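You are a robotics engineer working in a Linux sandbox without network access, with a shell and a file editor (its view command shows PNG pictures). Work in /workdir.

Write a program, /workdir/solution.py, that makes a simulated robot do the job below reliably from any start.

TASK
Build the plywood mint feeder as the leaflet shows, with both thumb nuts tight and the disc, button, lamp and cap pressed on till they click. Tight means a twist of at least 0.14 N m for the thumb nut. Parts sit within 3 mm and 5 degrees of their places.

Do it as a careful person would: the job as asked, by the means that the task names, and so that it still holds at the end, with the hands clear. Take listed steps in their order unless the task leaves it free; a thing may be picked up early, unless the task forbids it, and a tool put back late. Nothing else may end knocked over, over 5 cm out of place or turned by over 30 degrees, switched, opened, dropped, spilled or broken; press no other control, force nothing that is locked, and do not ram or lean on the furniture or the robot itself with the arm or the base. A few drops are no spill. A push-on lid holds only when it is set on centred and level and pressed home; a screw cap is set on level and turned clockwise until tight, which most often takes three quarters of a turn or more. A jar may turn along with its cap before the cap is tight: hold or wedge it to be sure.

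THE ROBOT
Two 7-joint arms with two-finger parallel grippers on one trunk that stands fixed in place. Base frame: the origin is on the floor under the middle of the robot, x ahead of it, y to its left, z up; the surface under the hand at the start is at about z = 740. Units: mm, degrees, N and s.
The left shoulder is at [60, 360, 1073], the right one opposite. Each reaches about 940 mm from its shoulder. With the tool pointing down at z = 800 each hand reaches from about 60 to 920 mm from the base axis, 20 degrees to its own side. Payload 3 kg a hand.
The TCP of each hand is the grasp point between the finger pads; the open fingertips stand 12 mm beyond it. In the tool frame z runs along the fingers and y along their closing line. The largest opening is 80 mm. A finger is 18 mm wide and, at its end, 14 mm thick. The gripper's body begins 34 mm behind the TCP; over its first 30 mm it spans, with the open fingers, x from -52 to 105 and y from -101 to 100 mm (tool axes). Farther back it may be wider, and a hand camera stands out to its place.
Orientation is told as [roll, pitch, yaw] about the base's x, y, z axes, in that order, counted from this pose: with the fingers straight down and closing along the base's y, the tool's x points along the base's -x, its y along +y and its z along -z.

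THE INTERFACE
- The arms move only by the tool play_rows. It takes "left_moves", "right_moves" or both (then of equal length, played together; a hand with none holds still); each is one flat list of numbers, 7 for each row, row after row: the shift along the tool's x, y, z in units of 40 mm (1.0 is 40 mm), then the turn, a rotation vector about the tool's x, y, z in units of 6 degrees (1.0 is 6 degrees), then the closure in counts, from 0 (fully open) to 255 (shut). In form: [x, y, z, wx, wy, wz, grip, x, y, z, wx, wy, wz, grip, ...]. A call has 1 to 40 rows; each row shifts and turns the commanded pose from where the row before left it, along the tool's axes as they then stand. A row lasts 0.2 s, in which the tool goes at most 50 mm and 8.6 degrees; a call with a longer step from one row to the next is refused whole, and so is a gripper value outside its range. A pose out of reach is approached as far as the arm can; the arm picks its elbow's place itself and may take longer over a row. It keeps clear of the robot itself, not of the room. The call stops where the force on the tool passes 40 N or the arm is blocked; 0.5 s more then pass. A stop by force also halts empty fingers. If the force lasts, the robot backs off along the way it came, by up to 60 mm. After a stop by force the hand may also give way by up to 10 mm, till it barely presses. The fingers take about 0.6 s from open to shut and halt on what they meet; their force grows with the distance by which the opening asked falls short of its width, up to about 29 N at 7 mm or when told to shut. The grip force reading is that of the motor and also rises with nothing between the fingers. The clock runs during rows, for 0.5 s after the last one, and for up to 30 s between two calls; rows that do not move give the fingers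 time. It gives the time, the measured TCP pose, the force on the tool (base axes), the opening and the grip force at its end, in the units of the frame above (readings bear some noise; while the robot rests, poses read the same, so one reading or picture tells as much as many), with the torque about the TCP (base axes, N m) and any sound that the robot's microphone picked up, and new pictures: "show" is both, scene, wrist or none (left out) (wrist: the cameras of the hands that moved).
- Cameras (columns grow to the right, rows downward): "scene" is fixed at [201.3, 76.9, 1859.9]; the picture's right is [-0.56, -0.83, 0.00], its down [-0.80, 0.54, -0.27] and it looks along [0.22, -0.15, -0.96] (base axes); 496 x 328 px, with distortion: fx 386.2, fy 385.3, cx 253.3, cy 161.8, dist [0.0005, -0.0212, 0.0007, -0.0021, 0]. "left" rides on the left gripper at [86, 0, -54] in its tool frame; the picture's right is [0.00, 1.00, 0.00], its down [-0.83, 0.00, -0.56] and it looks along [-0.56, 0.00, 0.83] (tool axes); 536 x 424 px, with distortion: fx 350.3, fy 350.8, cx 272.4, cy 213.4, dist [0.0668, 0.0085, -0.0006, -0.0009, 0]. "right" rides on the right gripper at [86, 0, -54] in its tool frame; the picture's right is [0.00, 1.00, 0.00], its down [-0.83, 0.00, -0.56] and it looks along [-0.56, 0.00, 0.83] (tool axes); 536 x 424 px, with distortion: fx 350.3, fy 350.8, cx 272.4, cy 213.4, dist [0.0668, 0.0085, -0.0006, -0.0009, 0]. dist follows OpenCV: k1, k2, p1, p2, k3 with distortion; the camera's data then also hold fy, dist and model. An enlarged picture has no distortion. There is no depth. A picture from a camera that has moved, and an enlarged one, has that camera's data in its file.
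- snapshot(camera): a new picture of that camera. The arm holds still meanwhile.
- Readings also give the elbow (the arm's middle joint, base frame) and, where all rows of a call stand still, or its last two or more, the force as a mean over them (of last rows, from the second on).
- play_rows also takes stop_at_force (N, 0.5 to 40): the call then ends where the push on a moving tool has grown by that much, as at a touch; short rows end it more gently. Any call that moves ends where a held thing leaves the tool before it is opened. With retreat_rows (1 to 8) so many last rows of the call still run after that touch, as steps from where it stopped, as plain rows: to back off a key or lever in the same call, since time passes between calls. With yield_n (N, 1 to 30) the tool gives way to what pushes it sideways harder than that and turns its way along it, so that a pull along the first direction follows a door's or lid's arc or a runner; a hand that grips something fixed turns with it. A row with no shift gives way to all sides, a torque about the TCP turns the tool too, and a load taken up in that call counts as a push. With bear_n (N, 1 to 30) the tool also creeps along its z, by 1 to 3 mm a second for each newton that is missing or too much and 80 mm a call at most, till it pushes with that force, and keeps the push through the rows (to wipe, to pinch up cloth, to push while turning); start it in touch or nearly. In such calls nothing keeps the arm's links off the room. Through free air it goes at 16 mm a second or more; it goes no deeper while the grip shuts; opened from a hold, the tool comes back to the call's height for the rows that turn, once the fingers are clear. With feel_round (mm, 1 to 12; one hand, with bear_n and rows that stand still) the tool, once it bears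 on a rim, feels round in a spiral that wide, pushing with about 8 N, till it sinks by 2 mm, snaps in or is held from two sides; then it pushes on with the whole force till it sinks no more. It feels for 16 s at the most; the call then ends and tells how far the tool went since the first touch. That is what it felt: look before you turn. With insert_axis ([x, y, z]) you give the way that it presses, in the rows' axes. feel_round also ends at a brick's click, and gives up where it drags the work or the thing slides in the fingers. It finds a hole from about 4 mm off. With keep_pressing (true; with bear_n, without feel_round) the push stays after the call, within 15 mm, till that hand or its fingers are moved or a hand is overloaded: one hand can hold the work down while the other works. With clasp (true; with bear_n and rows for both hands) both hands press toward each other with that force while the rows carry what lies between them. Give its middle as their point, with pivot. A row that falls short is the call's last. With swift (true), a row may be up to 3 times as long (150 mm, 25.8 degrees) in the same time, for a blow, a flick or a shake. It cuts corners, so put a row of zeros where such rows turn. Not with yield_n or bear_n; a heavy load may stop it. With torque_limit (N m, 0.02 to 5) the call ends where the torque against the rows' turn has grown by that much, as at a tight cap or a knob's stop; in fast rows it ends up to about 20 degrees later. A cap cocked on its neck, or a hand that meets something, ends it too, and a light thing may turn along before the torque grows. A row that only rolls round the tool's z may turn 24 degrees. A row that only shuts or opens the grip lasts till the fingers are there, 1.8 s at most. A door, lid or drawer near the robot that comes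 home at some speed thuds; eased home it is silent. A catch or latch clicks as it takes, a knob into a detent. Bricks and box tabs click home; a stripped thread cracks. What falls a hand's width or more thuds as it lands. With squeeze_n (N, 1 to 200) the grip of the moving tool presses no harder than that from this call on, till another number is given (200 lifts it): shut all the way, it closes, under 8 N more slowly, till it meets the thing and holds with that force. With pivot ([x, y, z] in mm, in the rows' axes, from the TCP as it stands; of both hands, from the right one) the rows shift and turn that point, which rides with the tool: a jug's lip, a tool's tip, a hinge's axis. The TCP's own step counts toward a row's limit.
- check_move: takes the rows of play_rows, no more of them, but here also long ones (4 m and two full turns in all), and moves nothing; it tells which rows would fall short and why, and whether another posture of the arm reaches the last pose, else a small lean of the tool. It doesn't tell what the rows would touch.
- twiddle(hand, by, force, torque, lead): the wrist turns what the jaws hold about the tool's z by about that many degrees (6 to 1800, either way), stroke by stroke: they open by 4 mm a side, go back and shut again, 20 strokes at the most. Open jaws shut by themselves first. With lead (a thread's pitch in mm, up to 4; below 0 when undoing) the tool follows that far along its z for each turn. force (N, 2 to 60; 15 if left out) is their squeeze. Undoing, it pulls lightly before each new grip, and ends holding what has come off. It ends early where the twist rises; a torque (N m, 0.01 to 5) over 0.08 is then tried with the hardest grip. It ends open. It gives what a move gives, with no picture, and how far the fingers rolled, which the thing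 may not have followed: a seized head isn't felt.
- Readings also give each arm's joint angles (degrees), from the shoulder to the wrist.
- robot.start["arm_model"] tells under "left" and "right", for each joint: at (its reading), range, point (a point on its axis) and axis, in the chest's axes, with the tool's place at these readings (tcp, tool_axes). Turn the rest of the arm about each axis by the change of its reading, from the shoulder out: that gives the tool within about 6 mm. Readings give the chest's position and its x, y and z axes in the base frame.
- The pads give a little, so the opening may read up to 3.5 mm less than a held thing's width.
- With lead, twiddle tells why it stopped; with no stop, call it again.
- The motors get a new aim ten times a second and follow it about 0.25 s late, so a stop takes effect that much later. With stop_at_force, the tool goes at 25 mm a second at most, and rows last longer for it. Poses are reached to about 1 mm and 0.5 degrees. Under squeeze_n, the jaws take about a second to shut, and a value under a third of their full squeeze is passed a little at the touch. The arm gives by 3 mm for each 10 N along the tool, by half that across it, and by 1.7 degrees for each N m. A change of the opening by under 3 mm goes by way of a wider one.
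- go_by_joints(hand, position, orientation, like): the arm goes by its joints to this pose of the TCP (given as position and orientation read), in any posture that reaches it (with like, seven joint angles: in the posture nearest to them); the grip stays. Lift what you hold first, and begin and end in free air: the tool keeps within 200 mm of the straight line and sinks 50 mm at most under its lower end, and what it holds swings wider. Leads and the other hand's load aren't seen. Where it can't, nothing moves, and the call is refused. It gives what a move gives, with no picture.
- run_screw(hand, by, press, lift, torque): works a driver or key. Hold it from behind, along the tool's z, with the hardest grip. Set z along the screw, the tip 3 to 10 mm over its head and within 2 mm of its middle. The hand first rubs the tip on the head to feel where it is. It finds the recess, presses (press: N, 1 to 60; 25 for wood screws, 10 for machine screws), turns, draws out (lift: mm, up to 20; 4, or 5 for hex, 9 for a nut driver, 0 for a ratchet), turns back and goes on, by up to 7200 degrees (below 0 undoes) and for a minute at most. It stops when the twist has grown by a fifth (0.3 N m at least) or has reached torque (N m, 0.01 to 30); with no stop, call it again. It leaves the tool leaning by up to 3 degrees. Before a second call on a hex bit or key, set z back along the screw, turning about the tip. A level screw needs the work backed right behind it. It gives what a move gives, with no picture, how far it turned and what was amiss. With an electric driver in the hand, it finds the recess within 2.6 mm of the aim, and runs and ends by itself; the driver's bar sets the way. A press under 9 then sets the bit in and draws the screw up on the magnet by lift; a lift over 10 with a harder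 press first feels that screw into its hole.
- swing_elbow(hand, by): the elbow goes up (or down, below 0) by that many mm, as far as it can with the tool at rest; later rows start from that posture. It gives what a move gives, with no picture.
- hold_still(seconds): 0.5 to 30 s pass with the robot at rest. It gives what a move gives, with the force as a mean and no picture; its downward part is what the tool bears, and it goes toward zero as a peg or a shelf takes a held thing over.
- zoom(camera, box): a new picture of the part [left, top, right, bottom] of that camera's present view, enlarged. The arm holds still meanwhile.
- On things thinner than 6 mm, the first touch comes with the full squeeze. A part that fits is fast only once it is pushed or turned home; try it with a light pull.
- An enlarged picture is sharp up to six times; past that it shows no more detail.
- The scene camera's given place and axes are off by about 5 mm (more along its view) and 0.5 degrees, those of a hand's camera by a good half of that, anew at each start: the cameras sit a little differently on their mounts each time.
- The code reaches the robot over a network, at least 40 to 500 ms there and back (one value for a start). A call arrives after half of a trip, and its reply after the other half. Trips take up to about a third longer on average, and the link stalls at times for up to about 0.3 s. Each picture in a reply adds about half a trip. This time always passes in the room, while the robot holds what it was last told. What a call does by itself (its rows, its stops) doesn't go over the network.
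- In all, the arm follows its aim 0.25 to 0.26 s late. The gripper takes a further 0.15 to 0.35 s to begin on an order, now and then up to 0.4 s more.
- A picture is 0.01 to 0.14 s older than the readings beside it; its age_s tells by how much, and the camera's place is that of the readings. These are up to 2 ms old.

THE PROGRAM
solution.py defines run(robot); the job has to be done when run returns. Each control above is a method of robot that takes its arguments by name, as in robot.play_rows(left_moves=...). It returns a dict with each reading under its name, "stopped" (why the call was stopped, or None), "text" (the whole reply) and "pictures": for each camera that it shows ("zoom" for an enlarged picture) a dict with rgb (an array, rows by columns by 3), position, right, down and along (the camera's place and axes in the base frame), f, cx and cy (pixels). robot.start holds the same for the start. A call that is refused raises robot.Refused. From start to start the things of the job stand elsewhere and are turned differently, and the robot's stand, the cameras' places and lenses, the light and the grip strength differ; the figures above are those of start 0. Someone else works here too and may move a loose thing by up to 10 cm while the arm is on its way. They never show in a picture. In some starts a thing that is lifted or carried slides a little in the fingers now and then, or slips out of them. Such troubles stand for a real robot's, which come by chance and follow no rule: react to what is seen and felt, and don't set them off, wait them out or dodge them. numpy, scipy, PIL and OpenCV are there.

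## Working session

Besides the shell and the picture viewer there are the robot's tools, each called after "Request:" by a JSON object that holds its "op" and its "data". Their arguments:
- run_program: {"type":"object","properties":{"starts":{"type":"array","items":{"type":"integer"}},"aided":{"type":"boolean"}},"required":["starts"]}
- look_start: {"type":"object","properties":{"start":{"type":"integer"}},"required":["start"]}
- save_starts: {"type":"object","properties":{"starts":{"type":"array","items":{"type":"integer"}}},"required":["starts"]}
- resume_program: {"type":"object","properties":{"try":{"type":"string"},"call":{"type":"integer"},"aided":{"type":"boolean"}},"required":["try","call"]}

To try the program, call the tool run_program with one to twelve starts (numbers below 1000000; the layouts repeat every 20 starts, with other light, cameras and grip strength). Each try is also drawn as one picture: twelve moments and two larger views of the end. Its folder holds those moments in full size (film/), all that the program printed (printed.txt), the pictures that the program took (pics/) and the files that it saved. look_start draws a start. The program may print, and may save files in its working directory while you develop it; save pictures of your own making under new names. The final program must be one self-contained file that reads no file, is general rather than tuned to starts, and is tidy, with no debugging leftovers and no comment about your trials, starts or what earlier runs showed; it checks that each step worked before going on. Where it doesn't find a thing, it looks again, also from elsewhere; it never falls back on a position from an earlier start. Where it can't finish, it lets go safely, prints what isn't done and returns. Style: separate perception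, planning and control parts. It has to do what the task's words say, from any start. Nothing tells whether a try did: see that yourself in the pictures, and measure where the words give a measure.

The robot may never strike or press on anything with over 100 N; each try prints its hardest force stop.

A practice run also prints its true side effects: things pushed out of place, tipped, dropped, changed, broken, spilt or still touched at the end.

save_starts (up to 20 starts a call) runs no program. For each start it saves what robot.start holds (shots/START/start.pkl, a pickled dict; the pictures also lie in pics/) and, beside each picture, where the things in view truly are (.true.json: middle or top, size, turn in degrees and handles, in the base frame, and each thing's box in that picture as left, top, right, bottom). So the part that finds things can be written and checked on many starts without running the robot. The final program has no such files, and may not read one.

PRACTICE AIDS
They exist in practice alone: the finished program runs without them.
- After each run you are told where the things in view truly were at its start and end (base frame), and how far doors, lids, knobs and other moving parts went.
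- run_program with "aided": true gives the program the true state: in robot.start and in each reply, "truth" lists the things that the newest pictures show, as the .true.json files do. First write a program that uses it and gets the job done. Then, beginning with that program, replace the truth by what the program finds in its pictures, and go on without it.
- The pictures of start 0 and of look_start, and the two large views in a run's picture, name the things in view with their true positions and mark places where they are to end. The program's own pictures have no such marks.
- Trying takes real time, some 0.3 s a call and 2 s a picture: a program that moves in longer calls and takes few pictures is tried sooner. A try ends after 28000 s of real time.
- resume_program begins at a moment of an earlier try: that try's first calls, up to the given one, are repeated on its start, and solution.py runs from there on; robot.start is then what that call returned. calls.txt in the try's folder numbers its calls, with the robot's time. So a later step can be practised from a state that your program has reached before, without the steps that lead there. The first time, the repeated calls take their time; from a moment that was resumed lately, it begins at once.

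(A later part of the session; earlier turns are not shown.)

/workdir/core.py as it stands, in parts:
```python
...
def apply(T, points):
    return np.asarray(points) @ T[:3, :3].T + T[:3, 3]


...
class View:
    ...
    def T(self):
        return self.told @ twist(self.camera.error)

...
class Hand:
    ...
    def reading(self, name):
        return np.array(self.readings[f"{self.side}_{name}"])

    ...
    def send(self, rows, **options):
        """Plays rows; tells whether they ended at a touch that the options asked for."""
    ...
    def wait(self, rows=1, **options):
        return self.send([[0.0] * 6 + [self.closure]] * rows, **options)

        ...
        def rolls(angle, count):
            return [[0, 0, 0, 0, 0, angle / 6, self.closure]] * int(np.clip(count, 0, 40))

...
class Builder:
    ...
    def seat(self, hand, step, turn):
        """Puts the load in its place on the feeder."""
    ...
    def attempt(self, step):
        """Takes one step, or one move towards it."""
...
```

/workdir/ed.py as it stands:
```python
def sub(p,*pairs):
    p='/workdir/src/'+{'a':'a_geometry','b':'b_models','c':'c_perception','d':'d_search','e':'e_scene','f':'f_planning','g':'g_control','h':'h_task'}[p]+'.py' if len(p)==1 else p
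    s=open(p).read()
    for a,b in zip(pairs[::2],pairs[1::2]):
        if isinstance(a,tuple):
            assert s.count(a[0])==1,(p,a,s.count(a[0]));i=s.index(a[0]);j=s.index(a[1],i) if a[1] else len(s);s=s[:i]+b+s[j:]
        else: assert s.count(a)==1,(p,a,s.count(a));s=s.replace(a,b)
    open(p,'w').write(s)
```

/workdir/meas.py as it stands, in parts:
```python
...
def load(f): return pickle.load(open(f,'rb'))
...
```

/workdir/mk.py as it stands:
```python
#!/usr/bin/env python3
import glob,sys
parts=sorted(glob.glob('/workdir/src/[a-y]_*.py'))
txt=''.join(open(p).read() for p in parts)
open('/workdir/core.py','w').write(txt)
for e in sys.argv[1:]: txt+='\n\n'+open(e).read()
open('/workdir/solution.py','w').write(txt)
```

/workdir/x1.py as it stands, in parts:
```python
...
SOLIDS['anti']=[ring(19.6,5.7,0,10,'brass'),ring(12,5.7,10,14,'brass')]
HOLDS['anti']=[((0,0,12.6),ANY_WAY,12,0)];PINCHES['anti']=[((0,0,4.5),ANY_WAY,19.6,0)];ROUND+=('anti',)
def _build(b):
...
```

```bash
cd /workdir && python3 - <<'EOF'
from ed import sub
sub('g','''        axis = np.r_[apply(self.tool, self.load.T[:3, 3])[:2], seat[2, 3] + 18.5]
''','''        def tighten(rows, limit):
            at_rest = [self.wait() or self.reading("moment")[2] for _ in range(4)]
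            return self.send(rows, torque_limit=limit - float(np.clip(np.mean(at_rest), -0.04, 0.07)))

        axis = np.r_[apply(self.tool, self.load.T[:3, 3])[:2], seat[2, 3] + 18.5]
''','''            reached = self.send(rolls(1.5, 30), torque_limit=limit)
            if reached and self.send(rolls(1, 15), torque_limit=max(0.8 * limit, 0.15)):
''','''            if tighten(rolls(1.5, 30), limit) and tighten(rolls(1, 15), max(0.8 * limit, 0.155)):
''')
sub('h','''                troubled = False
                self.attempt(self.scene.due)''','''                troubled = False
                self.attempt(self.scene.due)''')
EOF
sed -i 's/(0,0,12.6)/(0,0,14.2)/' x1.py; python3 mk.py dev.py x1.py; grep -n "sight(nut\|take(way\[nut" runs/036_start159/log.txt | cut -c1-170 | head -12; grep -n "sight(battery\|take(way\[batt" runs/036_start167/log.txt | cut -c1-170 | head
```

```text
537:  > take(way[nut right w20 gap32 room8.0 c2.1 lean0 (472.5 -2.5 868.9 y116.1 t0.0)])
540:    = sight(nut(486.6 -471.4 740.0 y90.3 t0.0), view85, 110) -> True (478.6 -473.8 740.0 y135.0 t0.0)  cpu0.3
549:  > take(way[nut right w20 gap32 room8.0 c2.1 lean0 (472.5 -2.5 868.9 y116.1 t0.0)])
552:    = sight(nut(478.6 -473.8 740.0 y135.0 t0.0), view86, 110) -> True (443.4 -479.8 749.8 y-79.7 t90.0)  cpu0.3
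561:  > take(way[nut right w20 gap32 room5.5 c2.3 lean0 (472.5 -2.5 868.9 y116.1 t0.0)])
563:    = sight(nut(601.4 -328.1 745.0 y-111.1 t0.0), view87, 110) -> True (601.1 -329.0 745.0 y-110.6 t0.0)  cpu0.1
616:      > take(way[nut right w20 gap32 room8.0 c11.4 lean30 (450.0 -490.0 741.4 y-150.0 t14.0)])
619:        = sight(nut(443.4 -479.8 749.8 y-79.7 t90.0), view91, 110) -> True (434.8 -481.2 740.0 y-147.6 t0.0)  cpu0.3
630:  > take(way[nut right w20 gap32 room8.0 c2.3 lean0 (587.5 -8.9 868.4 y-93.5 t0.0)])
632:    = sight(nut(434.8 -481.2 740.0 y-147.6 t0.0), view92, 110) -> True (434.4 -481.2 740.0 y-153.2 t0.0)  cpu0.1
138:  > take(way[battery left w26 gap38 room8.0 c2.3 lean0 (428.8 65.1 746.5 y-88.1 t0.0)])
141:    = sight(battery(481.2 417.8 740.0 y125.7 t0.0), view28, 110) -> True (472.9 458.8 740.0 y119.9 t0.0)  cpu0.4
150:  > take(way[battery left w26 gap38 room8.0 c2.3 lean0 (428.8 65.1 746.5 y-88.1 t0.0)])
153:    = sight(battery(472.9 458.8 740.0 y119.9 t0.0), view29, 110) -> True (463.6 494.1 740.0 y115.4 t0.0)  cpu0.4
162:  > take(way[battery left w26 gap38 room8.0 c2.3 lean0 (428.8 65.1 746.5 y-88.1 t0.0)])
164:    = sight(battery(463.6 494.1 740.0 y115.4 t0.0), view30, 110) -> True (463.3 494.4 740.0 y115.7 t0.0)  cpu0.1
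```

Request:
{"op": "run_program", "data": {"starts": [167,163]}}

```text
start 167: the program ran to its end; ended at 321 s after 121 calls; force stops 0; side effects: none; picture: runs/038_start167/film.png
truly, at the start (base frame, mm): feeder base middle [431.0, -12.0, 751.0], turned -88.0 degrees; side wall middle [320.0, 225.0, 790.0], turned -90.0 degrees; cross brace middle [288.0, 355.0, 758.0], turned -90.0 degrees; side wall middle [320.0, 175.0, 790.0], turned -90.0 degrees; cross brace middle [332.0, 355.0, 758.0], turned -90.0 degrees; servo plate middle [410.0, 355.0, 759.0], turned -90.0 degrees; controller board middle [532.0, 316.0, 746.0], turned -180.0 degrees; block battery middle [481.0, 419.0, 749.0], turned 127.0 degrees; catch dish middle [589.0, -11.0, 750.0], turned -97.0 degrees; hopper bridge middle [282.0, 10.0, 759.0], turned 0.0 degrees; feeder deck middle [335.0, -240.0, 785.0], turned -90.0 degrees; servo middle [231.0, -166.0, 766.0], turned -112.0 degrees; spacer middle [611.0, -171.0, 752.0], turned 73.0 degrees; spacer middle [601.0, -300.0, 752.0], turned -128.0 degrees; hopper tube middle [586.0, -102.0, 782.0], turned -137.0 degrees; start button middle [549.0, -165.0, 756.0], turned 107.0 degrees
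truly, at the end (base frame, mm): feeder base middle [431.0, -12.0, 751.0], turned -88.0 degrees; side wall middle [320.0, 225.0, 790.0], turned -90.0 degrees; cross brace middle [288.0, 355.0, 758.0], turned -90.0 degrees; side wall middle [320.0, 175.0, 790.0], turned -90.0 degrees; cross brace middle [332.0, 355.0, 758.0], turned -90.0 degrees; servo plate middle [410.0, 355.0, 759.0], turned -90.0 degrees; controller board middle [532.0, 316.0, 746.0], turned -180.0 degrees; block battery middle [481.0, 419.0, 749.0], turned 127.0 degrees; catch dish middle [589.0, -11.0, 750.0], turned -97.0 degrees; hopper bridge middle [282.0, 10.0, 759.0], turned 0.0 degrees; feeder deck middle [335.0, -240.0, 785.0], turned -90.0 degrees; servo middle [231.0, -166.0, 766.0], turned -112.0 degrees; spacer middle [601.0, -300.0, 752.0], turned -128.0 degrees; hopper tube middle [586.0, -102.0, 782.0], turned -137.0 degrees; start button middle [549.0, -165.0, 756.0], turned 107.0 degrees; thumb nut middle [434.0, -151.0, 747.0], turned -18.0 degrees
nut after turning over (659.7 291.1 754.0 y49.8 t180.0)
nut after righting (690.2 -341.1 740.0 y151.7 t0.0)
left [-90.4 -34.4  42.7 146.6  25.8  62.4 -66. ] -> [-43.5 -25.1  -1.2 147.8  -0.6  57.4 -44.4] [ 341.67  638.91 1049.35]
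right [-149.7   62.8  117.7  142.9  -52.3   83.5   -2.3] -> [-43.6 -24.9  -1.1 147.4  -0.8  57.7 -44.2] [ 341.43 -641.11 1050.3 ]
Mz [-0.02 -0.03  0.    0.02  0.    0.    0.   -0.02] ['stopped', 'text', 'clock', 'left_position', 'left_orientation', 'left_contact_force', 'left_moment', 'left_width', 'left_gripper_force', 'left_joint angles', 'left_elbow', 'right_position', 'right_orientation', 'right_contact_force', 'right_moment', 'right_width', 'right_gripper_force', 'right_joint angles', 'right_elbow', 'chest position', 'chest axes', 'pictures', 'arm_model', 'left_mean force', 'right_mean force', "left joints allow a turn about the tool's z of", "right joints allow a turn about the tool's z of", 'right hand out of reach, approached as far as the arm can', 'stopped in row 10 (left hand)', 'stopped in row 11 (right hand)']
The feeder is built.
calls 121 clock 321 real 338 cpu 54

start 163: the program ran to its end; ended at 285 s after 109 calls; force stops 0; side effects: none; picture: runs/038_start163/film.png
truly, at the start (base frame, mm): feeder base middle [511.0, -73.0, 751.0], turned -92.0 degrees; side wall middle [420.0, 125.0, 790.0], turned -90.0 degrees; cross brace middle [388.0, 255.0, 758.0], turned -90.0 degrees; side wall middle [420.0, 75.0, 790.0], turned -90.0 degrees; cross brace middle [432.0, 255.0, 758.0], turned -90.0 degrees; servo plate middle [510.0, 255.0, 759.0], turned -90.0 degrees; controller board middle [556.0, 119.0, 756.0], turned 89.0 degrees; block battery middle [600.0, 333.0, 749.0], turned 80.0 degrees; catch dish middle [678.0, 222.0, 750.0], turned 107.0 degrees; hopper bridge middle [382.0, -90.0, 759.0], turned 0.0 degrees; feeder deck middle [435.0, -340.0, 785.0], turned -90.0 degrees; servo middle [731.0, -332.0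, 766.0], turned -139.0 degrees; spacer middle [353.0, -480.0, 752.0], turned 124.0 degrees; spacer middle [654.0, -213.0, 752.0], turned -46.0 degrees; hopper tube middle [662.0, -69.0, 782.0], turned -141.0 degrees; start button middle [540.0, -512.0, 756.0], turned 126.0 degrees
truly, at the end (base frame, mm): feeder base middle [511.0, -73.0, 751.0], turned -92.0 degrees; side wall middle [420.0, 125.0, 790.0], turned -90.0 degrees; cross brace middle [388.0, 255.0, 758.0], turned -90.0 degrees; side wall middle [420.0, 75.0, 790.0], turned -90.0 degrees; cross brace middle [432.0, 255.0, 758.0], turned -90.0 degrees; servo plate middle [510.0, 255.0, 759.0], turned -90.0 degrees; controller board middle [556.0, 119.0, 756.0], turned 89.0 degrees; block battery middle [600.0, 333.0, 749.0], turned 80.0 degrees; catch dish middle [678.0, 222.0, 750.0], turned 107.0 degrees; hopper bridge middle [382.0, -90.0, 759.0], turned 0.0 degrees; feeder deck middle [435.0, -340.0, 785.0], turned -90.0 degrees; servo middle [731.0, -332.0, 766.0], turned -139.0 degrees; spacer middle [353.0, -480.0, 752.0], turned 124.0 degrees; spacer middle [654.0, -213.0, 752.0], turned -46.0 degrees; hopper tube middle [662.0, -69.0, 782.0], turned -141.0 degrees; start button middle [540.0, -512.0, 756.0], turned 126.0 degrees
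nut after turning over (601.3 199.8 754.0 y97.3 t180.0)
nut after righting (600.0 199.6 740.0 y-9.5 t0.0)
left [-154.2   56.5  119.4  143.9  -48.    78.2   -5.8] -> [-43.8 -25.2  -1.  147.8  -0.7  57.5 -44.1] [ 339.89  639.22 1049.59]
right [-16.8 -28.4 -26.9 147.3 -14.5  59.4 -33.5] -> [-43.5 -25.2  -1.6 147.6  -0.9  58.  -44.7] [ 340.   -640.21 1050.37]
Mz [ 0.01  0.02 -0.01  0.01  0.02  0.   -0.03  0.  ] ['stopped', 'text', 'clock', 'left_position', 'left_orientation', 'left_contact_force', 'left_moment', 'left_width', 'left_gripper_force', 'left_joint angles', 'left_elbow', 'right_position', 'right_orientation', 'right_contact_force', 'right_moment', 'right_width', 'right_gripper_force', 'right_joint angles', 'right_elbow', 'chest position', 'chest axes', 'pictures', 'arm_model', 'left_mean force', 'right_mean force', "left joints allow a turn about the tool's z of", "right joints allow a turn about the tool's z of", 'stopped in row 11 (left hand)', 'stopped in row 10 (right hand)']
The feeder is built.
calls 109 clock 285 real 283 cpu 53
```

```bash
cd /workdir && rm -rf bak/src_039 && cp -r src bak/src_039 && python3 mk.py && awk 'length>120{print FILENAME": "FNR}' solution.py; python3 -m pyflakes solution.py 2>&1 | head; cp solution.py bak/solution_039.py; head -40 solution.py; python3 mk.py dev.py && python3 -c "import solution"
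```

```text
python3.13: No module named pyflakes
"""Builds the plywood mint feeder of the leaflet with a two-armed robot.

The file holds, in this order: geometry, models of the parts, perception, planning, control, and the job, which
ties them together.  Units are mm, degrees and N.  A pose is a 4 x 4 matrix.
"""
import collections
import contextlib
import copy
import functools
import itertools

import cv2
import numpy as np
from scipy.optimize import least_squares
from scipy.spatial import ConvexHull, cKDTree
from scipy.spatial.transform import Rotation

# ======================================================================================
# Geometry
# ======================================================================================

inv = np.linalg.inv
norm = np.linalg.norm
UP = np.array([0.0, 0.0, 1.0])


def pose(x=0.0, y=0.0, z=0.0, yaw=0.0, pitch=0.0, roll=0.0):
    T = np.eye(4)
    T[:3, :3] = Rotation.from_euler("xyz", [roll, pitch, yaw], degrees=True).as_matrix()
    T[:3, 3] = x, y, z
    return T


def frame(origin, axes):
    T = np.eye(4)
    T[:3, :3] = Rotation.from_matrix(axes).as_matrix()
    T[:3, 3] = origin
    return T
```

Request:
{"op": "run_program", "data": {"starts": [168,170,171,172,173,174,175,176,177,179,180,181]}}

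```text
start 168: the program ran to its end; ended at 1168 s after 543 calls; force stops 0; side effects: none; picture: runs/039_start168/film.png
truly, at the start (base frame, mm): feeder base middle [497.0, -112.0, 751.0], turned 108.0 degrees; side wall middle [370.0, 125.0, 790.0], turned -90.0 degrees; cross brace middle [338.0, 255.0, 758.0], turned -90.0 degrees; side wall middle [370.0, 75.0, 790.0], turned -90.0 degrees; cross brace middle [382.0, 255.0, 758.0], turned -90.0 degrees; servo plate middle [460.0, 255.0, 759.0], turned -90.0 degrees; controller board middle [310.0, 24.0, 746.0], turned -10.0 degrees; block battery middle [569.0, 307.0, 749.0], turned 142.0 degrees; catch dish middle [557.0, 220.0, 750.0], turned 157.0 degrees; hopper bridge middle [332.0, -90.0, 759.0], turned 0.0 degrees; feeder deck middle [385.0, -340.0, 785.0], turned -90.0 degrees; servo middle [482.0, 60.0, 766.0], turned 176.0 degrees; spacer middle [684.0, -434.0, 752.0], turned 122.0 degrees; spacer middle [288.0, -249.0, 752.0], turned -63.0 degrees; hopper tube middle [635.0, -309.0, 782.0], turned -90.0 degrees; start button middle [636.0, -434.0, 756.0], turned -63.0 degrees
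truly, at the end (base frame, mm): feeder base middle [498.0, -112.0, 751.0], turned 108.0 degrees; side wall middle [513.0, -159.0, 791.0], turned -72.0 degrees; side wall middle [482.0, -64.0, 791.0], turned 108.0 degrees; controller board middle [466.0, -123.0, 763.0], turned 108.0 degrees; hopper bridge middle [490.0, -87.0, 866.0], turned 107.0 degrees; feeder deck middle [498.0, -112.0, 855.0], turned 108.0 degrees; spacer middle [545.0, -70.0, 850.0], turned 102.0 degrees; spacer middle [436.0, -104.0, 850.0], turned 57.0 degrees; hopper tube middle [489.0, -86.0, 887.0], turned -133.0 degrees; start button middle [497.0, -36.0, 836.0], turned -144.0 degrees; pilot lamp middle [455.0, -49.0, 836.0], turned 120.0 degrees; thumb nut middle [544.0, -70.0, 876.0], turned 172.0 degrees; thumb nut middle [436.0, -104.0, 876.0], turned -64.0 degrees; pocket disc middle [501.0, -121.0, 848.0], turned 108.0 degrees; hopper cap middle [489.0, -86.0, 928.0], turned 43.0 degrees
Taking up the deck again: the deck does not show in the hand as it should.
Taking up the button again: the button does not lie as it was first seen.
The feeder is built.
calls 543 clock 1168 real 2350 cpu 89

start 170: the program ran to its end; ended at 1191 s after 550 calls; force stops 0; side effects: none; picture: runs/039_start170/film.png
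truly, at the start (base frame, mm): feeder base middle [626.0, -28.0, 751.0], turned -95.0 degrees; side wall middle [520.0, 175.0, 790.0], turned -90.0 degrees; cross brace middle [488.0, 305.0, 758.0], turned -90.0 degrees; side wall middle [520.0, 125.0, 790.0], turned -90.0 degrees; cross brace middle [532.0, 305.0, 758.0], turned -90.0 degrees; servo plate middle [610.0, 305.0, 759.0], turned -90.0 degrees; controller board middle [645.0, 158.0, 756.0], turned -97.0 degrees; block battery middle [763.0, 316.0, 749.0], turned -120.0 degrees; catch dish middle [765.0, 50.0, 750.0], turned -18.0 degrees; hopper bridge middle [482.0, -40.0, 759.0], turned 0.0 degrees; feeder deck middle [535.0, -290.0, 785.0], turned -90.0 degrees; servo middle [775.0, -387.0, 766.0], turned -68.0 degrees; spacer middle [635.0, -204.0, 752.0], turned -11.0 degrees; spacer middle [744.0, -441.0, 752.0], turned 28.0 degrees; hopper tube middle [769.0, -175.0, 782.0], turned 104.0 degrees; start button middle [702.0, -454.0, 756.0], turned 62.0 degrees
truly, at the end (base frame, mm): feeder base middle [626.0, -28.0, 751.0], turned -95.0 degrees; side wall middle [622.0, -77.0, 791.0], turned 85.0 degrees; side wall middle [631.0, 22.0, 791.0], turned -95.0 degrees; hopper bridge middle [624.0, -53.0, 866.0], turned -95.0 degrees; feeder deck middle [626.0, -27.0, 855.0], turned -95.0 degrees; spacer middle [681.0, -58.0, 850.0], turned 32.0 degrees; hopper tube middle [623.0, -53.0, 887.0], turned 107.0 degrees; start button middle [598.0, -98.0, 836.0], turned 175.0 degrees; pilot lamp middle [642.0, -102.0, 836.0], turned 52.0 degrees; thumb nut middle [681.0, -58.0, 876.0], turned 3.0 degrees; thumb nut middle [567.0, -48.0, 876.0], turned -144.0 degrees; pocket disc middle [628.0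, -18.0, 848.0], turned -95.0 degrees; hopper cap middle [623.0, -53.0, 928.0], turned 106.0 degrees
Taking up the dish again: the spacer does not lie as it was first seen.
Taking up the spacer again: the spacer does not lie as it was first seen.
The feeder is built.
calls 550 clock 1191 real 2413 cpu 130

start 171: the program ran to its end; ended at 810 s after 412 calls; force stops 0; side effects: none; picture: runs/039_start171/film.png
truly, at the start (base frame, mm): feeder base middle [428.0, -91.0, 751.0], turned -96.0 degrees; side wall middle [320.0, 125.0, 790.0], turned -90.0 degrees; cross brace middle [288.0, 255.0, 758.0], turned -90.0 degrees; side wall middle [320.0, 75.0, 790.0], turned -90.0 degrees; cross brace middle [332.0, 255.0, 758.0], turned -90.0 degrees; servo plate middle [410.0, 255.0, 759.0], turned -90.0 degrees; controller board middle [440.0, 101.0, 756.0], turned -90.0 degrees; block battery middle [562.0, 256.0, 749.0], turned 44.0 degrees; catch dish middle [565.0, -10.0, 750.0], turned 166.0 degrees; hopper bridge middle [282.0, -90.0, 759.0], turned 0.0 degrees; feeder deck middle [335.0, -340.0, 785.0], turned -90.0 degrees; servo middle [258.0, -207.0, 766.0], turned -176.0 degrees; spacer middle [690.0, -416.0, 752.0], turned -79.0 degrees; hopper tube middle [558.0, -145.0, 782.0], turned 22.0 degrees; start button middle [563.0, -524.0, 756.0], turned -98.0 degrees; pilot lamp middle [504.0, -514.0, 756.0], turned -177.0 degrees
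truly, at the end (base frame, mm): feeder base middle [428.0, -91.0, 751.0], turned -96.0 degrees; side wall middle [433.0, -41.0, 791.0], turned 84.0 degrees; side wall middle [423.0, -141.0, 791.0], turned -96.0 degrees; catch dish middle [393.0, -78.0, 757.0], turned -143.0 degrees; hopper bridge middle [425.0, -117.0, 866.0], turned 84.0 degrees; feeder deck middle [428.0, -91.0, 855.0], turned -96.0 degrees; hopper tube middle [558.0, -145.0, 782.0], turned 22.0 degrees; start button middle [398.0, -161.0, 836.0], turned 52.0 degrees; pilot lamp middle [442.0, -166.0, 836.0], turned 121.0 degrees; thumb nut middle [368.0, -111.0, 876.0], turned -59.0 degrees; thumb nut middle [227.0, -316.0, 747.0], turned -135.0 degrees; pocket disc middle [429.0, -82.0, 848.0], turned -95.0 degrees; hopper cap middle [609.0, -354.0, 746.0], turned -96.0 degrees
Stopped: no grip brings the nut to its place.  Not done: nut, tube, cap.
calls 412 clock 806 real 1597 cpu 81

start 172: the program ran to its end; ended at 1016 s after 494 calls; force stops 0; side effects: none; picture: runs/039_start172/film.png
truly, at the start (base frame, mm): feeder base middle [418.0, -30.0, 751.0], turned -89.0 degrees; side wall middle [320.0, 175.0, 790.0], turned -90.0 degrees; cross brace middle [288.0, 305.0, 758.0], turned -90.0 degrees; side wall middle [320.0, 125.0, 790.0], turned -90.0 degrees; cross brace middle [332.0, 305.0, 758.0], turned -90.0 degrees; servo plate middle [410.0, 305.0, 759.0], turned -90.0 degrees; controller board middle [435.0, 152.0, 756.0], turned -90.0 degrees; block battery middle [365.0, 423.0, 749.0], turned -78.0 degrees; catch dish middle [578.0, -26.0, 750.0], turned -21.0 degrees; hopper bridge middle [282.0, -40.0, 759.0], turned 0.0 degrees; feeder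 deck middle [335.0, -290.0, 785.0], turned -90.0 degrees; servo middle [485.0, -240.0, 769.0], turned -90.0 degrees; spacer middle [450.0, -433.0, 752.0], turned -102.0 degrees; spacer middle [460.0, -517.0, 752.0], turned 9.0 degrees; hopper tube middle [580.0, -269.0, 782.0], turned -70.0 degrees; start button middle [552.0, -205.0, 756.0], turned -27.0 degrees
truly, at the end (base frame, mm): feeder base middle [417.0, -30.0, 751.0], turned -89.0 degrees; side wall middle [416.0, 20.0, 791.0], turned 91.0 degrees; side wall middle [417.0, -80.0, 791.0], turned -89.0 degrees; hopper bridge middle [417.0, -56.0, 866.0], turned -89.0 degrees; feeder deck middle [417.0, -30.0, 855.0], turned -89.0 degrees; hopper tube middle [417.0, -56.0, 887.0], turned -75.0 degrees; start button middle [396.0, -103.0, 836.0], turned 87.0 degrees; pilot lamp middle [440.0, -103.0, 836.0], turned 85.0 degrees; thumb nut middle [474.0, -55.0, 876.0], turned -74.0 degrees; thumb nut middle [360.0, -57.0, 876.0], turned -111.0 degrees; pocket disc middle [417.0, -20.0, 848.0], turned -89.0 degrees; hopper cap middle [417.0, -56.0, 928.0], turned 115.0 degrees
The feeder is built.
calls 494 clock 1016 real 2082 cpu 72

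start 173: the program ran to its end; ended at 974 s after 485 calls; force stops 0; side effects: none; picture: runs/039_start173/film.png
truly, at the start (base frame, mm): feeder base middle [529.0, -88.0, 751.0], turned -89.0 degrees; side wall middle [420.0, 125.0, 790.0], turned -90.0 degrees; cross brace middle [388.0, 255.0, 758.0], turned -90.0 degrees; side wall middle [420.0, 75.0, 790.0], turned -90.0 degrees; cross brace middle [432.0, 255.0, 758.0], turned -90.0 degrees; servo plate middle [510.0, 255.0, 759.0], turned -90.0 degrees; controller board middle [535.0, 109.0, 756.0], turned -94.0 degrees; block battery middle [579.0, 231.0, 749.0], turned 6.0 degrees; catch dish middle [665.0, -40.0, 750.0], turned -16.0 degrees; hopper bridge middle [382.0, -90.0, 759.0], turned 0.0 degrees; feeder deck middle [435.0, -340.0, 785.0], turned -90.0 degrees; servo middle [684.0, -323.0, 766.0], turned 173.0 degrees; spacer middle [802.0, -405.0, 752.0], turned 137.0 degrees; spacer middle [547.0, -520.0, 752.0], turned 103.0 degrees; hopper tube middle [357.0, 25.0, 782.0], turned 36.0 degrees; start button middle [716.0, -386.0, 756.0], turned 69.0 degrees
truly, at the end (base frame, mm): feeder base middle [528.0, -88.0, 751.0], turned -89.0 degrees; side wall middle [528.0, -38.0, 791.0], turned -89.0 degrees; side wall middle [529.0, -138.0, 791.0], turned -89.0 degrees; catch dish middle [493.0, -79.0, 757.0], turned -164.0 degrees; hopper bridge middle [529.0, -114.0, 866.0], turned 91.0 degrees; feeder deck middle [529.0, -88.0, 855.0], turned -89.0 degrees; hopper tube middle [528.0, -113.0, 887.0], turned -76.0 degrees; start button middle [508.0, -161.0, 836.0], turned 115.0 degrees; pilot lamp middle [552.0, -160.0, 836.0], turned 123.0 degrees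; thumb nut middle [472.0, -115.0, 876.0], turned 80.0 degrees; thumb nut middle [586.0, -113.0, 876.0], turned -156.0 degrees; pocket disc middle [528.0, -78.0, 848.0], turned -90.0 degrees; hopper cap middle [528.0, -113.0, 928.0], turned 90.0 degrees
Taking up the spacer again: the spacer does not lie as it was first seen.
The feeder is built.
calls 485 clock 974 real 2038 cpu 73

start 174: the program ran to its end; ended at 1205 s after 516 calls; force stops 0; side effects: none; picture: runs/039_start174/film.png
truly, at the start (base frame, mm): feeder base middle [654.0, 56.0, 751.0], turned -148.0 degrees; side wall middle [520.0, 275.0, 790.0], turned -90.0 degrees; cross brace middle [488.0, 405.0, 758.0], turned -90.0 degrees; side wall middle [520.0, 225.0, 790.0], turned -90.0 degrees; servo plate middle [610.0, 405.0, 759.0], turned -90.0 degrees; controller board middle [640.0, 251.0, 756.0], turned -90.0 degrees; block battery middle [673.0, 493.0, 749.0], turned 118.0 degrees; catch dish middle [834.0, 383.0, 750.0], turned -143.0 degrees; hopper bridge middle [482.0, 60.0, 759.0], turned 0.0 degrees; feeder deck middle [535.0, -190.0, 785.0], turned -90.0 degrees; servo middle [541.0, -332.0, 766.0], turned -176.0 degrees; spacer middle [498.0, -41.0, 752.0], turned 129.0 degrees; spacer middle [590.0, -310.0, 752.0], turned 88.0 degrees; hopper tube middle [680.0, 352.0, 782.0], turned -176.0 degrees; start button middle [651.0, -390.0, 756.0], turned -135.0 degrees; pilot lamp middle [802.0, -285.0, 756.0], turned -176.0 degrees
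truly, at the end (base frame, mm): feeder base middle [653.0, 56.0, 751.0], turned -148.0 degrees; side wall middle [611.0, 30.0, 791.0], turned -148.0 degrees; cross brace middle [682.0, 10.0, 817.0], turned -148.0 degrees; side wall middle [696.0, 82.0, 791.0], turned -148.0 degrees; controller board middle [672.0, 28.0, 763.0], turned -148.0 degrees; hopper bridge middle [631.0, 42.0, 866.0], turned 31.0 degrees; feeder deck middle [653.0, 56.0, 855.0], turned -148.0 degrees; hopper tube middle [631.0, 43.0, 887.0], turned -92.0 degrees; start button middle [579.0, 37.0, 836.0], turned -140.0 degrees; pilot lamp middle [602.0, -1.0, 836.0], turned -125.0 degrees; thumb nut middle [661.0, -6.0, 876.0], turned 24.0 degrees; thumb nut middle [601.0, 91.0, 876.0], turned 53.0 degrees; pocket disc middle [661.0, 62.0, 848.0], turned -148.0 degrees; hopper cap middle [631.0, 43.0, 928.0], turned 70.0 degrees
The feeder is built.
calls 516 clock 1205 real 2387 cpu 89

start 175: the program ran to its end; ended at 1107 s after 556 calls; force stops 0; side effects: none; picture: runs/039_start175/film.png
truly, at the start (base frame, mm): feeder base middle [475.0, 64.0, 751.0], turned -91.0 degrees; side wall middle [370.0, 275.0, 790.0], turned -90.0 degrees; cross brace middle [338.0, 405.0, 758.0], turned -90.0 degrees; side wall middle [370.0, 225.0, 790.0], turned -90.0 degrees; cross brace middle [382.0, 405.0, 758.0], turned -90.0 degrees; servo plate middle [460.0, 405.0, 759.0], turned -90.0 degrees; controller board middle [490.0, 251.0, 756.0], turned -90.0 degrees; block battery middle [592.0, 443.0, 749.0], turned -120.0 degrees; catch dish middle [564.0, 362.0, 750.0], turned 180.0 degrees; hopper bridge middle [332.0, 60.0, 759.0], turned 0.0 degrees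; feeder deck middle [385.0, -190.0, 785.0], turned -90.0 degrees; servo middle [624.0, -58.0, 766.0], turned 91.0 degrees; spacer middle [291.0, -33.0, 752.0], turned -160.0 degrees; spacer middle [580.0, -37.0, 752.0], turned 102.0 degrees; hopper tube middle [349.0, -60.0, 782.0], turned 171.0 degrees; start button middle [533.0, -273.0, 761.0], turned -80.0 degrees
truly, at the end (base frame, mm): feeder base middle [474.0, 61.0, 751.0], turned -93.0 degrees; side wall middle [476.0, 111.0, 791.0], turned -93.0 degrees; side wall middle [472.0, 11.0, 791.0], turned 87.0 degrees; catch dish middle [439.0, 73.0, 757.0], turned 90.0 degrees; hopper bridge middle [474.0, 34.0, 866.0], turned 87.0 degrees; feeder deck middle [475.0, 61.0, 855.0], turned -93.0 degrees; hopper tube middle [474.0, 34.0, 887.0], turned -143.0 degrees; start button middle [449.0, -11.0, 836.0], turned -71.0 degrees; pilot lamp middle [493.0, -13.0, 836.0], turned -151.0 degrees; thumb nut middle [416.0, 37.0, 876.0], turned -11.0 degrees; thumb nut middle [530.0, 32.0, 876.0], turned -114.0 degrees; pocket disc middle [475.0, 71.0, 848.0], turned -93.0 degrees; hopper cap middle [474.0, 34.0, 928.0], turned -18.0 degrees
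The feeder is built.
calls 556 clock 1107 real 2409 cpu 77

start 176: the program ran to its end; ended at 928 s after 460 calls; force stops 0; side effects: none; picture: runs/039_start176/film.png
truly, at the start (base frame, mm): feeder base middle [506.0, -103.0, 751.0], turned 84.0 degrees; side wall middle [420.0, 125.0, 790.0], turned -90.0 degrees; cross brace middle [388.0, 255.0, 758.0], turned -90.0 degrees; side wall middle [420.0, 75.0, 790.0], turned -90.0 degrees; cross brace middle [432.0, 255.0, 758.0], turned -90.0 degrees; servo plate middle [510.0, 255.0, 759.0], turned -90.0 degrees; controller board middle [667.0, 229.0, 746.0], turned 122.0 degrees; block battery middle [546.0, 374.0, 749.0], turned 95.0 degrees; catch dish middle [672.0, -37.0, 750.0], turned 66.0 degrees; hopper bridge middle [382.0, -90.0, 759.0], turned 0.0 degrees; feeder deck middle [435.0, -340.0, 785.0], turned -90.0 degrees; servo middle [380.0, -203.0, 766.0], turned 104.0 degrees; spacer middle [679.0, -257.0, 752.0], turned 135.0 degrees; spacer middle [656.0, -367.0, 752.0], turned -91.0 degrees; hopper tube middle [665.0, -130.0, 782.0], turned -132.0 degrees; start button middle [682.0, -219.0, 756.0], turned 55.0 degrees
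truly, at the end (base frame, mm): feeder base middle [508.0, -103.0, 751.0], turned 83.0 degrees; side wall middle [502.0, -153.0, 791.0], turned -97.0 degrees; cross brace middle [561.0, -110.0, 817.0], turned -97.0 degrees; side wall middle [514.0, -54.0, 791.0], turned 83.0 degrees; cross brace middle [454.0, -97.0, 817.0], turned -97.0 degrees; servo plate middle [508.0, -104.0, 817.0], turned -97.0 degrees; controller board middle [474.0, -100.0, 763.0], turned 83.0 degrees; block battery middle [497.0, -180.0, 756.0], turned 83.0 degrees; catch dish middle [542.0, -117.0, 757.0], turned 33.0 degrees; hopper bridge middle [511.0, -77.0, 866.0], turned 83.0 degrees; feeder deck middle [508.0, -103.0, 855.0], turned 83.0 degrees; servo middle [508.0, -104.0, 819.0], turned 83.0 degrees; spacer middle [455.0, -71.0, 850.0], turned 155.0 degrees; spacer middle [568.0, -84.0, 850.0], turned -82.0 degrees; hopper tube middle [511.0, -78.0, 887.0], turned 92.0 degrees; start button middle [538.0, -33.0, 836.0], turned 5.0 degrees
Taking up the dish again: the nut does not show where it was.
The feeder is built.
calls 460 clock 928 real 2206 cpu 79

start 177: the program ran to its end; ended at 1170 s after 485 calls; force stops 0; side effects: none; picture: runs/039_start177/film.png
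truly, at the start (base frame, mm): feeder base middle [558.0, 122.0, 751.0], turned -84.0 degrees; side wall middle [470.0, 325.0, 790.0], turned -90.0 degrees; cross brace middle [438.0, 455.0, 758.0], turned -90.0 degrees; side wall middle [470.0, 275.0, 790.0], turned -90.0 degrees; cross brace middle [482.0, 455.0, 758.0], turned -90.0 degrees; servo plate middle [560.0, 455.0, 759.0], turned -90.0 degrees; controller board middle [769.0, 475.0, 746.0], turned 117.0 degrees; block battery middle [657.0, 444.0, 749.0], turned -92.0 degrees; catch dish middle [725.0, 181.0, 750.0], turned -92.0 degrees; hopper bridge middle [432.0, 110.0, 759.0], turned 0.0 degrees; feeder deck middle [485.0, -140.0, 785.0], turned -90.0 degrees; servo middle [635.0, -90.0, 769.0], turned -90.0 degrees; spacer middle [720.0, 2.0, 752.0], turned 140.0 degrees; spacer middle [747.0, -221.0, 752.0], turned -54.0 degrees; hopper tube middle [679.0, 93.0, 782.0], turned -81.0 degrees; start button middle [686.0, 43.0, 756.0], turned 81.0 degrees
truly, at the end (base frame, mm): feeder base middle [554.0, 123.0, 751.0], turned -84.0 degrees; side wall middle [559.0, 74.0, 791.0], turned -84.0 degrees; side wall middle [548.0, 173.0, 791.0], turned 96.0 degrees; hopper bridge middle [556.0, 97.0, 866.0], turned -84.0 degrees; feeder deck middle [553.0, 123.0, 855.0], turned -84.0 degrees; hopper tube middle [556.0, 97.0, 887.0], turned -92.0 degrees; start button middle [539.0, 48.0, 836.0], turned -26.0 degrees; pilot lamp middle [583.0, 53.0, 836.0], turned -131.0 degrees; thumb nut middle [613.0, 103.0, 876.0], turned 13.0 degrees; thumb nut middle [499.0, 91.0, 876.0], turned 74.0 degrees; pocket disc middle [553.0, 134.0, 848.0], turned -83.0 degrees; hopper cap middle [556.0, 97.0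, 928.0], turned -68.0 degrees
The feeder is built.
calls 485 clock 1169 real 2420 cpu 77

start 179: the program ran to its end; ended at 1056 s after 533 calls; force stops 0; side effects: none; picture: runs/039_start179/film.png
truly, at the start (base frame, mm): feeder base middle [531.0, 20.0, 751.0], turned -94.0 degrees; side wall middle [420.0, 225.0, 790.0], turned -90.0 degrees; cross brace middle [388.0, 355.0, 758.0], turned -90.0 degrees; side wall middle [420.0, 175.0, 790.0], turned -90.0 degrees; cross brace middle [432.0, 355.0, 758.0], turned -90.0 degrees; servo plate middle [510.0, 355.0, 759.0], turned -90.0 degrees; controller board middle [540.0, 201.0, 756.0], turned -90.0 degrees; block battery middle [672.0, 416.0, 749.0], turned -125.0 degrees; catch dish middle [667.0, 107.0, 750.0], turned -89.0 degrees; hopper bridge middle [382.0, 10.0, 759.0], turned 0.0 degrees; feeder deck middle [435.0, -240.0, 785.0], turned -90.0 degrees; servo middle [733.0, -262.0, 766.0], turned 154.0 degrees; spacer middle [663.0, -182.0, 752.0], turned 64.0 degrees; spacer middle [490.0, -118.0, 752.0], turned -173.0 degrees; hopper tube middle [597.0, -133.0, 782.0], turned 140.0 degrees; start button middle [675.0, -135.0, 756.0], turned -94.0 degrees
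truly, at the end (base frame, mm): feeder base middle [531.0, 21.0, 751.0], turned -94.0 degrees; side wall middle [535.0, 70.0, 791.0], turned -94.0 degrees; hopper bridge middle [529.0, -6.0, 866.0], turned -94.0 degrees; feeder deck middle [531.0, 20.0, 855.0], turned -94.0 degrees; hopper tube middle [529.0, -6.0, 887.0], turned -147.0 degrees; start button middle [504.0, -51.0, 836.0], turned 135.0 degrees; pilot lamp middle [548.0, -54.0, 836.0], turned 16.0 degrees; thumb nut middle [586.0, -9.0, 876.0], turned -29.0 degrees; pocket disc middle [532.0, 30.0, 848.0], turned -93.0 degrees; hopper cap middle [529.0, -6.0, 928.0], turned 109.0 degrees
Taking up the dish again: the fingers do not get to the dish.
Taking up the dish again: the dish does not lie as it was first seen.
Taking up the brace again: the brace has left the left hand.
The feeder is built.
calls 533 clock 1056 real 2253 cpu 79

start 180: the program ran to its end; ended at 1070 s after 539 calls; force stops 0; side effects: none; picture: runs/039_start180/film.png
truly, at the start (base frame, mm): feeder base middle [480.0, -39.0, 751.0], turned -94.0 degrees; side wall middle [370.0, 175.0, 790.0], turned -90.0 degrees; cross brace middle [338.0, 305.0, 758.0], turned -90.0 degrees; side wall middle [370.0, 125.0, 790.0], turned -90.0 degrees; cross brace middle [382.0, 305.0, 758.0], turned -90.0 degrees; servo plate middle [460.0, 305.0, 759.0], turned -90.0 degrees; controller board middle [489.0, 151.0, 756.0], turned -101.0 degrees; block battery middle [523.0, 308.0, 749.0], turned 94.0 degrees; catch dish middle [624.0, -5.0, 750.0], turned -93.0 degrees; hopper bridge middle [332.0, -40.0, 759.0], turned 0.0 degrees; feeder deck middle [385.0, -290.0, 785.0], turned -90.0 degrees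; servo middle [455.0, -451.0, 766.0], turned -151.0 degrees; spacer middle [649.0, -254.0, 752.0], turned 100.0 degrees; spacer middle [289.0, -85.0, 752.0], turned 11.0 degrees; hopper tube middle [628.0, -367.0, 782.0], turned 48.0 degrees; start button middle [632.0, -434.0, 756.0], turned -32.0 degrees
truly, at the end (base frame, mm): feeder base middle [481.0, -39.0, 751.0], turned -93.0 degrees; side wall middle [484.0, 11.0, 791.0], turned -93.0 degrees; side wall middle [478.0, -89.0, 791.0], turned -93.0 degrees; catch dish middle [446.0, -27.0, 757.0], turned 143.0 degrees; hopper bridge middle [479.0, -65.0, 866.0], turned -93.0 degrees; feeder deck middle [481.0, -39.0, 855.0], turned -93.0 degrees; hopper tube middle [479.0, -64.0, 887.0], turned 27.0 degrees; start button middle [455.0, -110.0, 836.0], turned 62.0 degrees; pilot lamp middle [499.0, -113.0, 836.0], turned 74.0 degrees; thumb nut middle [536.0, -68.0, 876.0], turned 153.0 degrees; thumb nut middle [423.0, -62.0, 876.0], turned 126.0 degrees; pocket disc middle [482.0, -29.0, 848.0], turned -93.0 degrees; hopper cap middle [479.0, -64.0, 928.0], turned 100.0 degrees
Taking up the board again: the board has left the left hand.
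Taking up the nut again: the nut has left the right hand.
The feeder is built.
calls 539 clock 1070 real 2108 cpu 96

start 181: the program ran to its end; ended at 960 s after 474 calls; force stops 0; side effects: none; picture: runs/039_start181/film.png
truly, at the start (base frame, mm): feeder base middle [520.0, 10.0, 751.0], turned -90.0 degrees; side wall middle [420.0, 225.0, 790.0], turned -90.0 degrees; cross brace middle [388.0, 355.0, 758.0], turned -90.0 degrees; side wall middle [420.0, 175.0, 790.0], turned -90.0 degrees; cross brace middle [432.0, 355.0, 758.0], turned -90.0 degrees; servo plate middle [510.0, 355.0, 759.0], turned -90.0 degrees; controller board middle [537.0, 206.0, 756.0], turned -92.0 degrees; block battery middle [641.0, 352.0, 749.0], turned -59.0 degrees; catch dish middle [658.0, 62.0, 750.0], turned -171.0 degrees; hopper bridge middle [382.0, 10.0, 759.0], turned 0.0 degrees; feeder deck middle [435.0, -240.0, 785.0], turned -90.0 degrees; servo middle [564.0, -413.0, 750.0], turned 28.0 degrees; spacer middle [479.0, -398.0, 752.0], turned 164.0 degrees; hopper tube middle [677.0, -113.0, 782.0], turned -51.0 degrees; start button middle [370.0, -111.0, 769.0], turned -49.0 degrees; pilot lamp middle [662.0, -28.0, 756.0], turned -89.0 degrees
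truly, at the end (base frame, mm): feeder base middle [520.0, 10.0, 751.0], turned -90.0 degrees; side wall middle [520.0, -40.0, 791.0], turned -90.0 degrees; side wall middle [520.0, 60.0, 791.0], turned -90.0 degrees; catch dish middle [484.0, 21.0, 757.0], turned -176.0 degrees; hopper bridge middle [519.0, -15.0, 866.0], turned 90.0 degrees; feeder deck middle [520.0, 10.0, 855.0], turned -90.0 degrees; hopper tube middle [520.0, -15.0, 887.0], turned -115.0 degrees; start button middle [498.0, -63.0, 836.0], turned 154.0 degrees; pilot lamp middle [542.0, -63.0, 836.0], turned 132.0 degrees; thumb nut middle [577.0, -16.0, 876.0], turned 117.0 degrees; thumb nut middle [463.0, -16.0, 876.0], turned 52.0 degrees; pocket disc middle [520.0, 19.0, 848.0], turned -89.0 degrees; hopper cap middle [520.0, -15.0, 928.0], turned 26.0 degrees
Taking up the servo again: the servo does not show where it was.
The feeder is built.
calls 474 clock 960 real 1987 cpu 85
```

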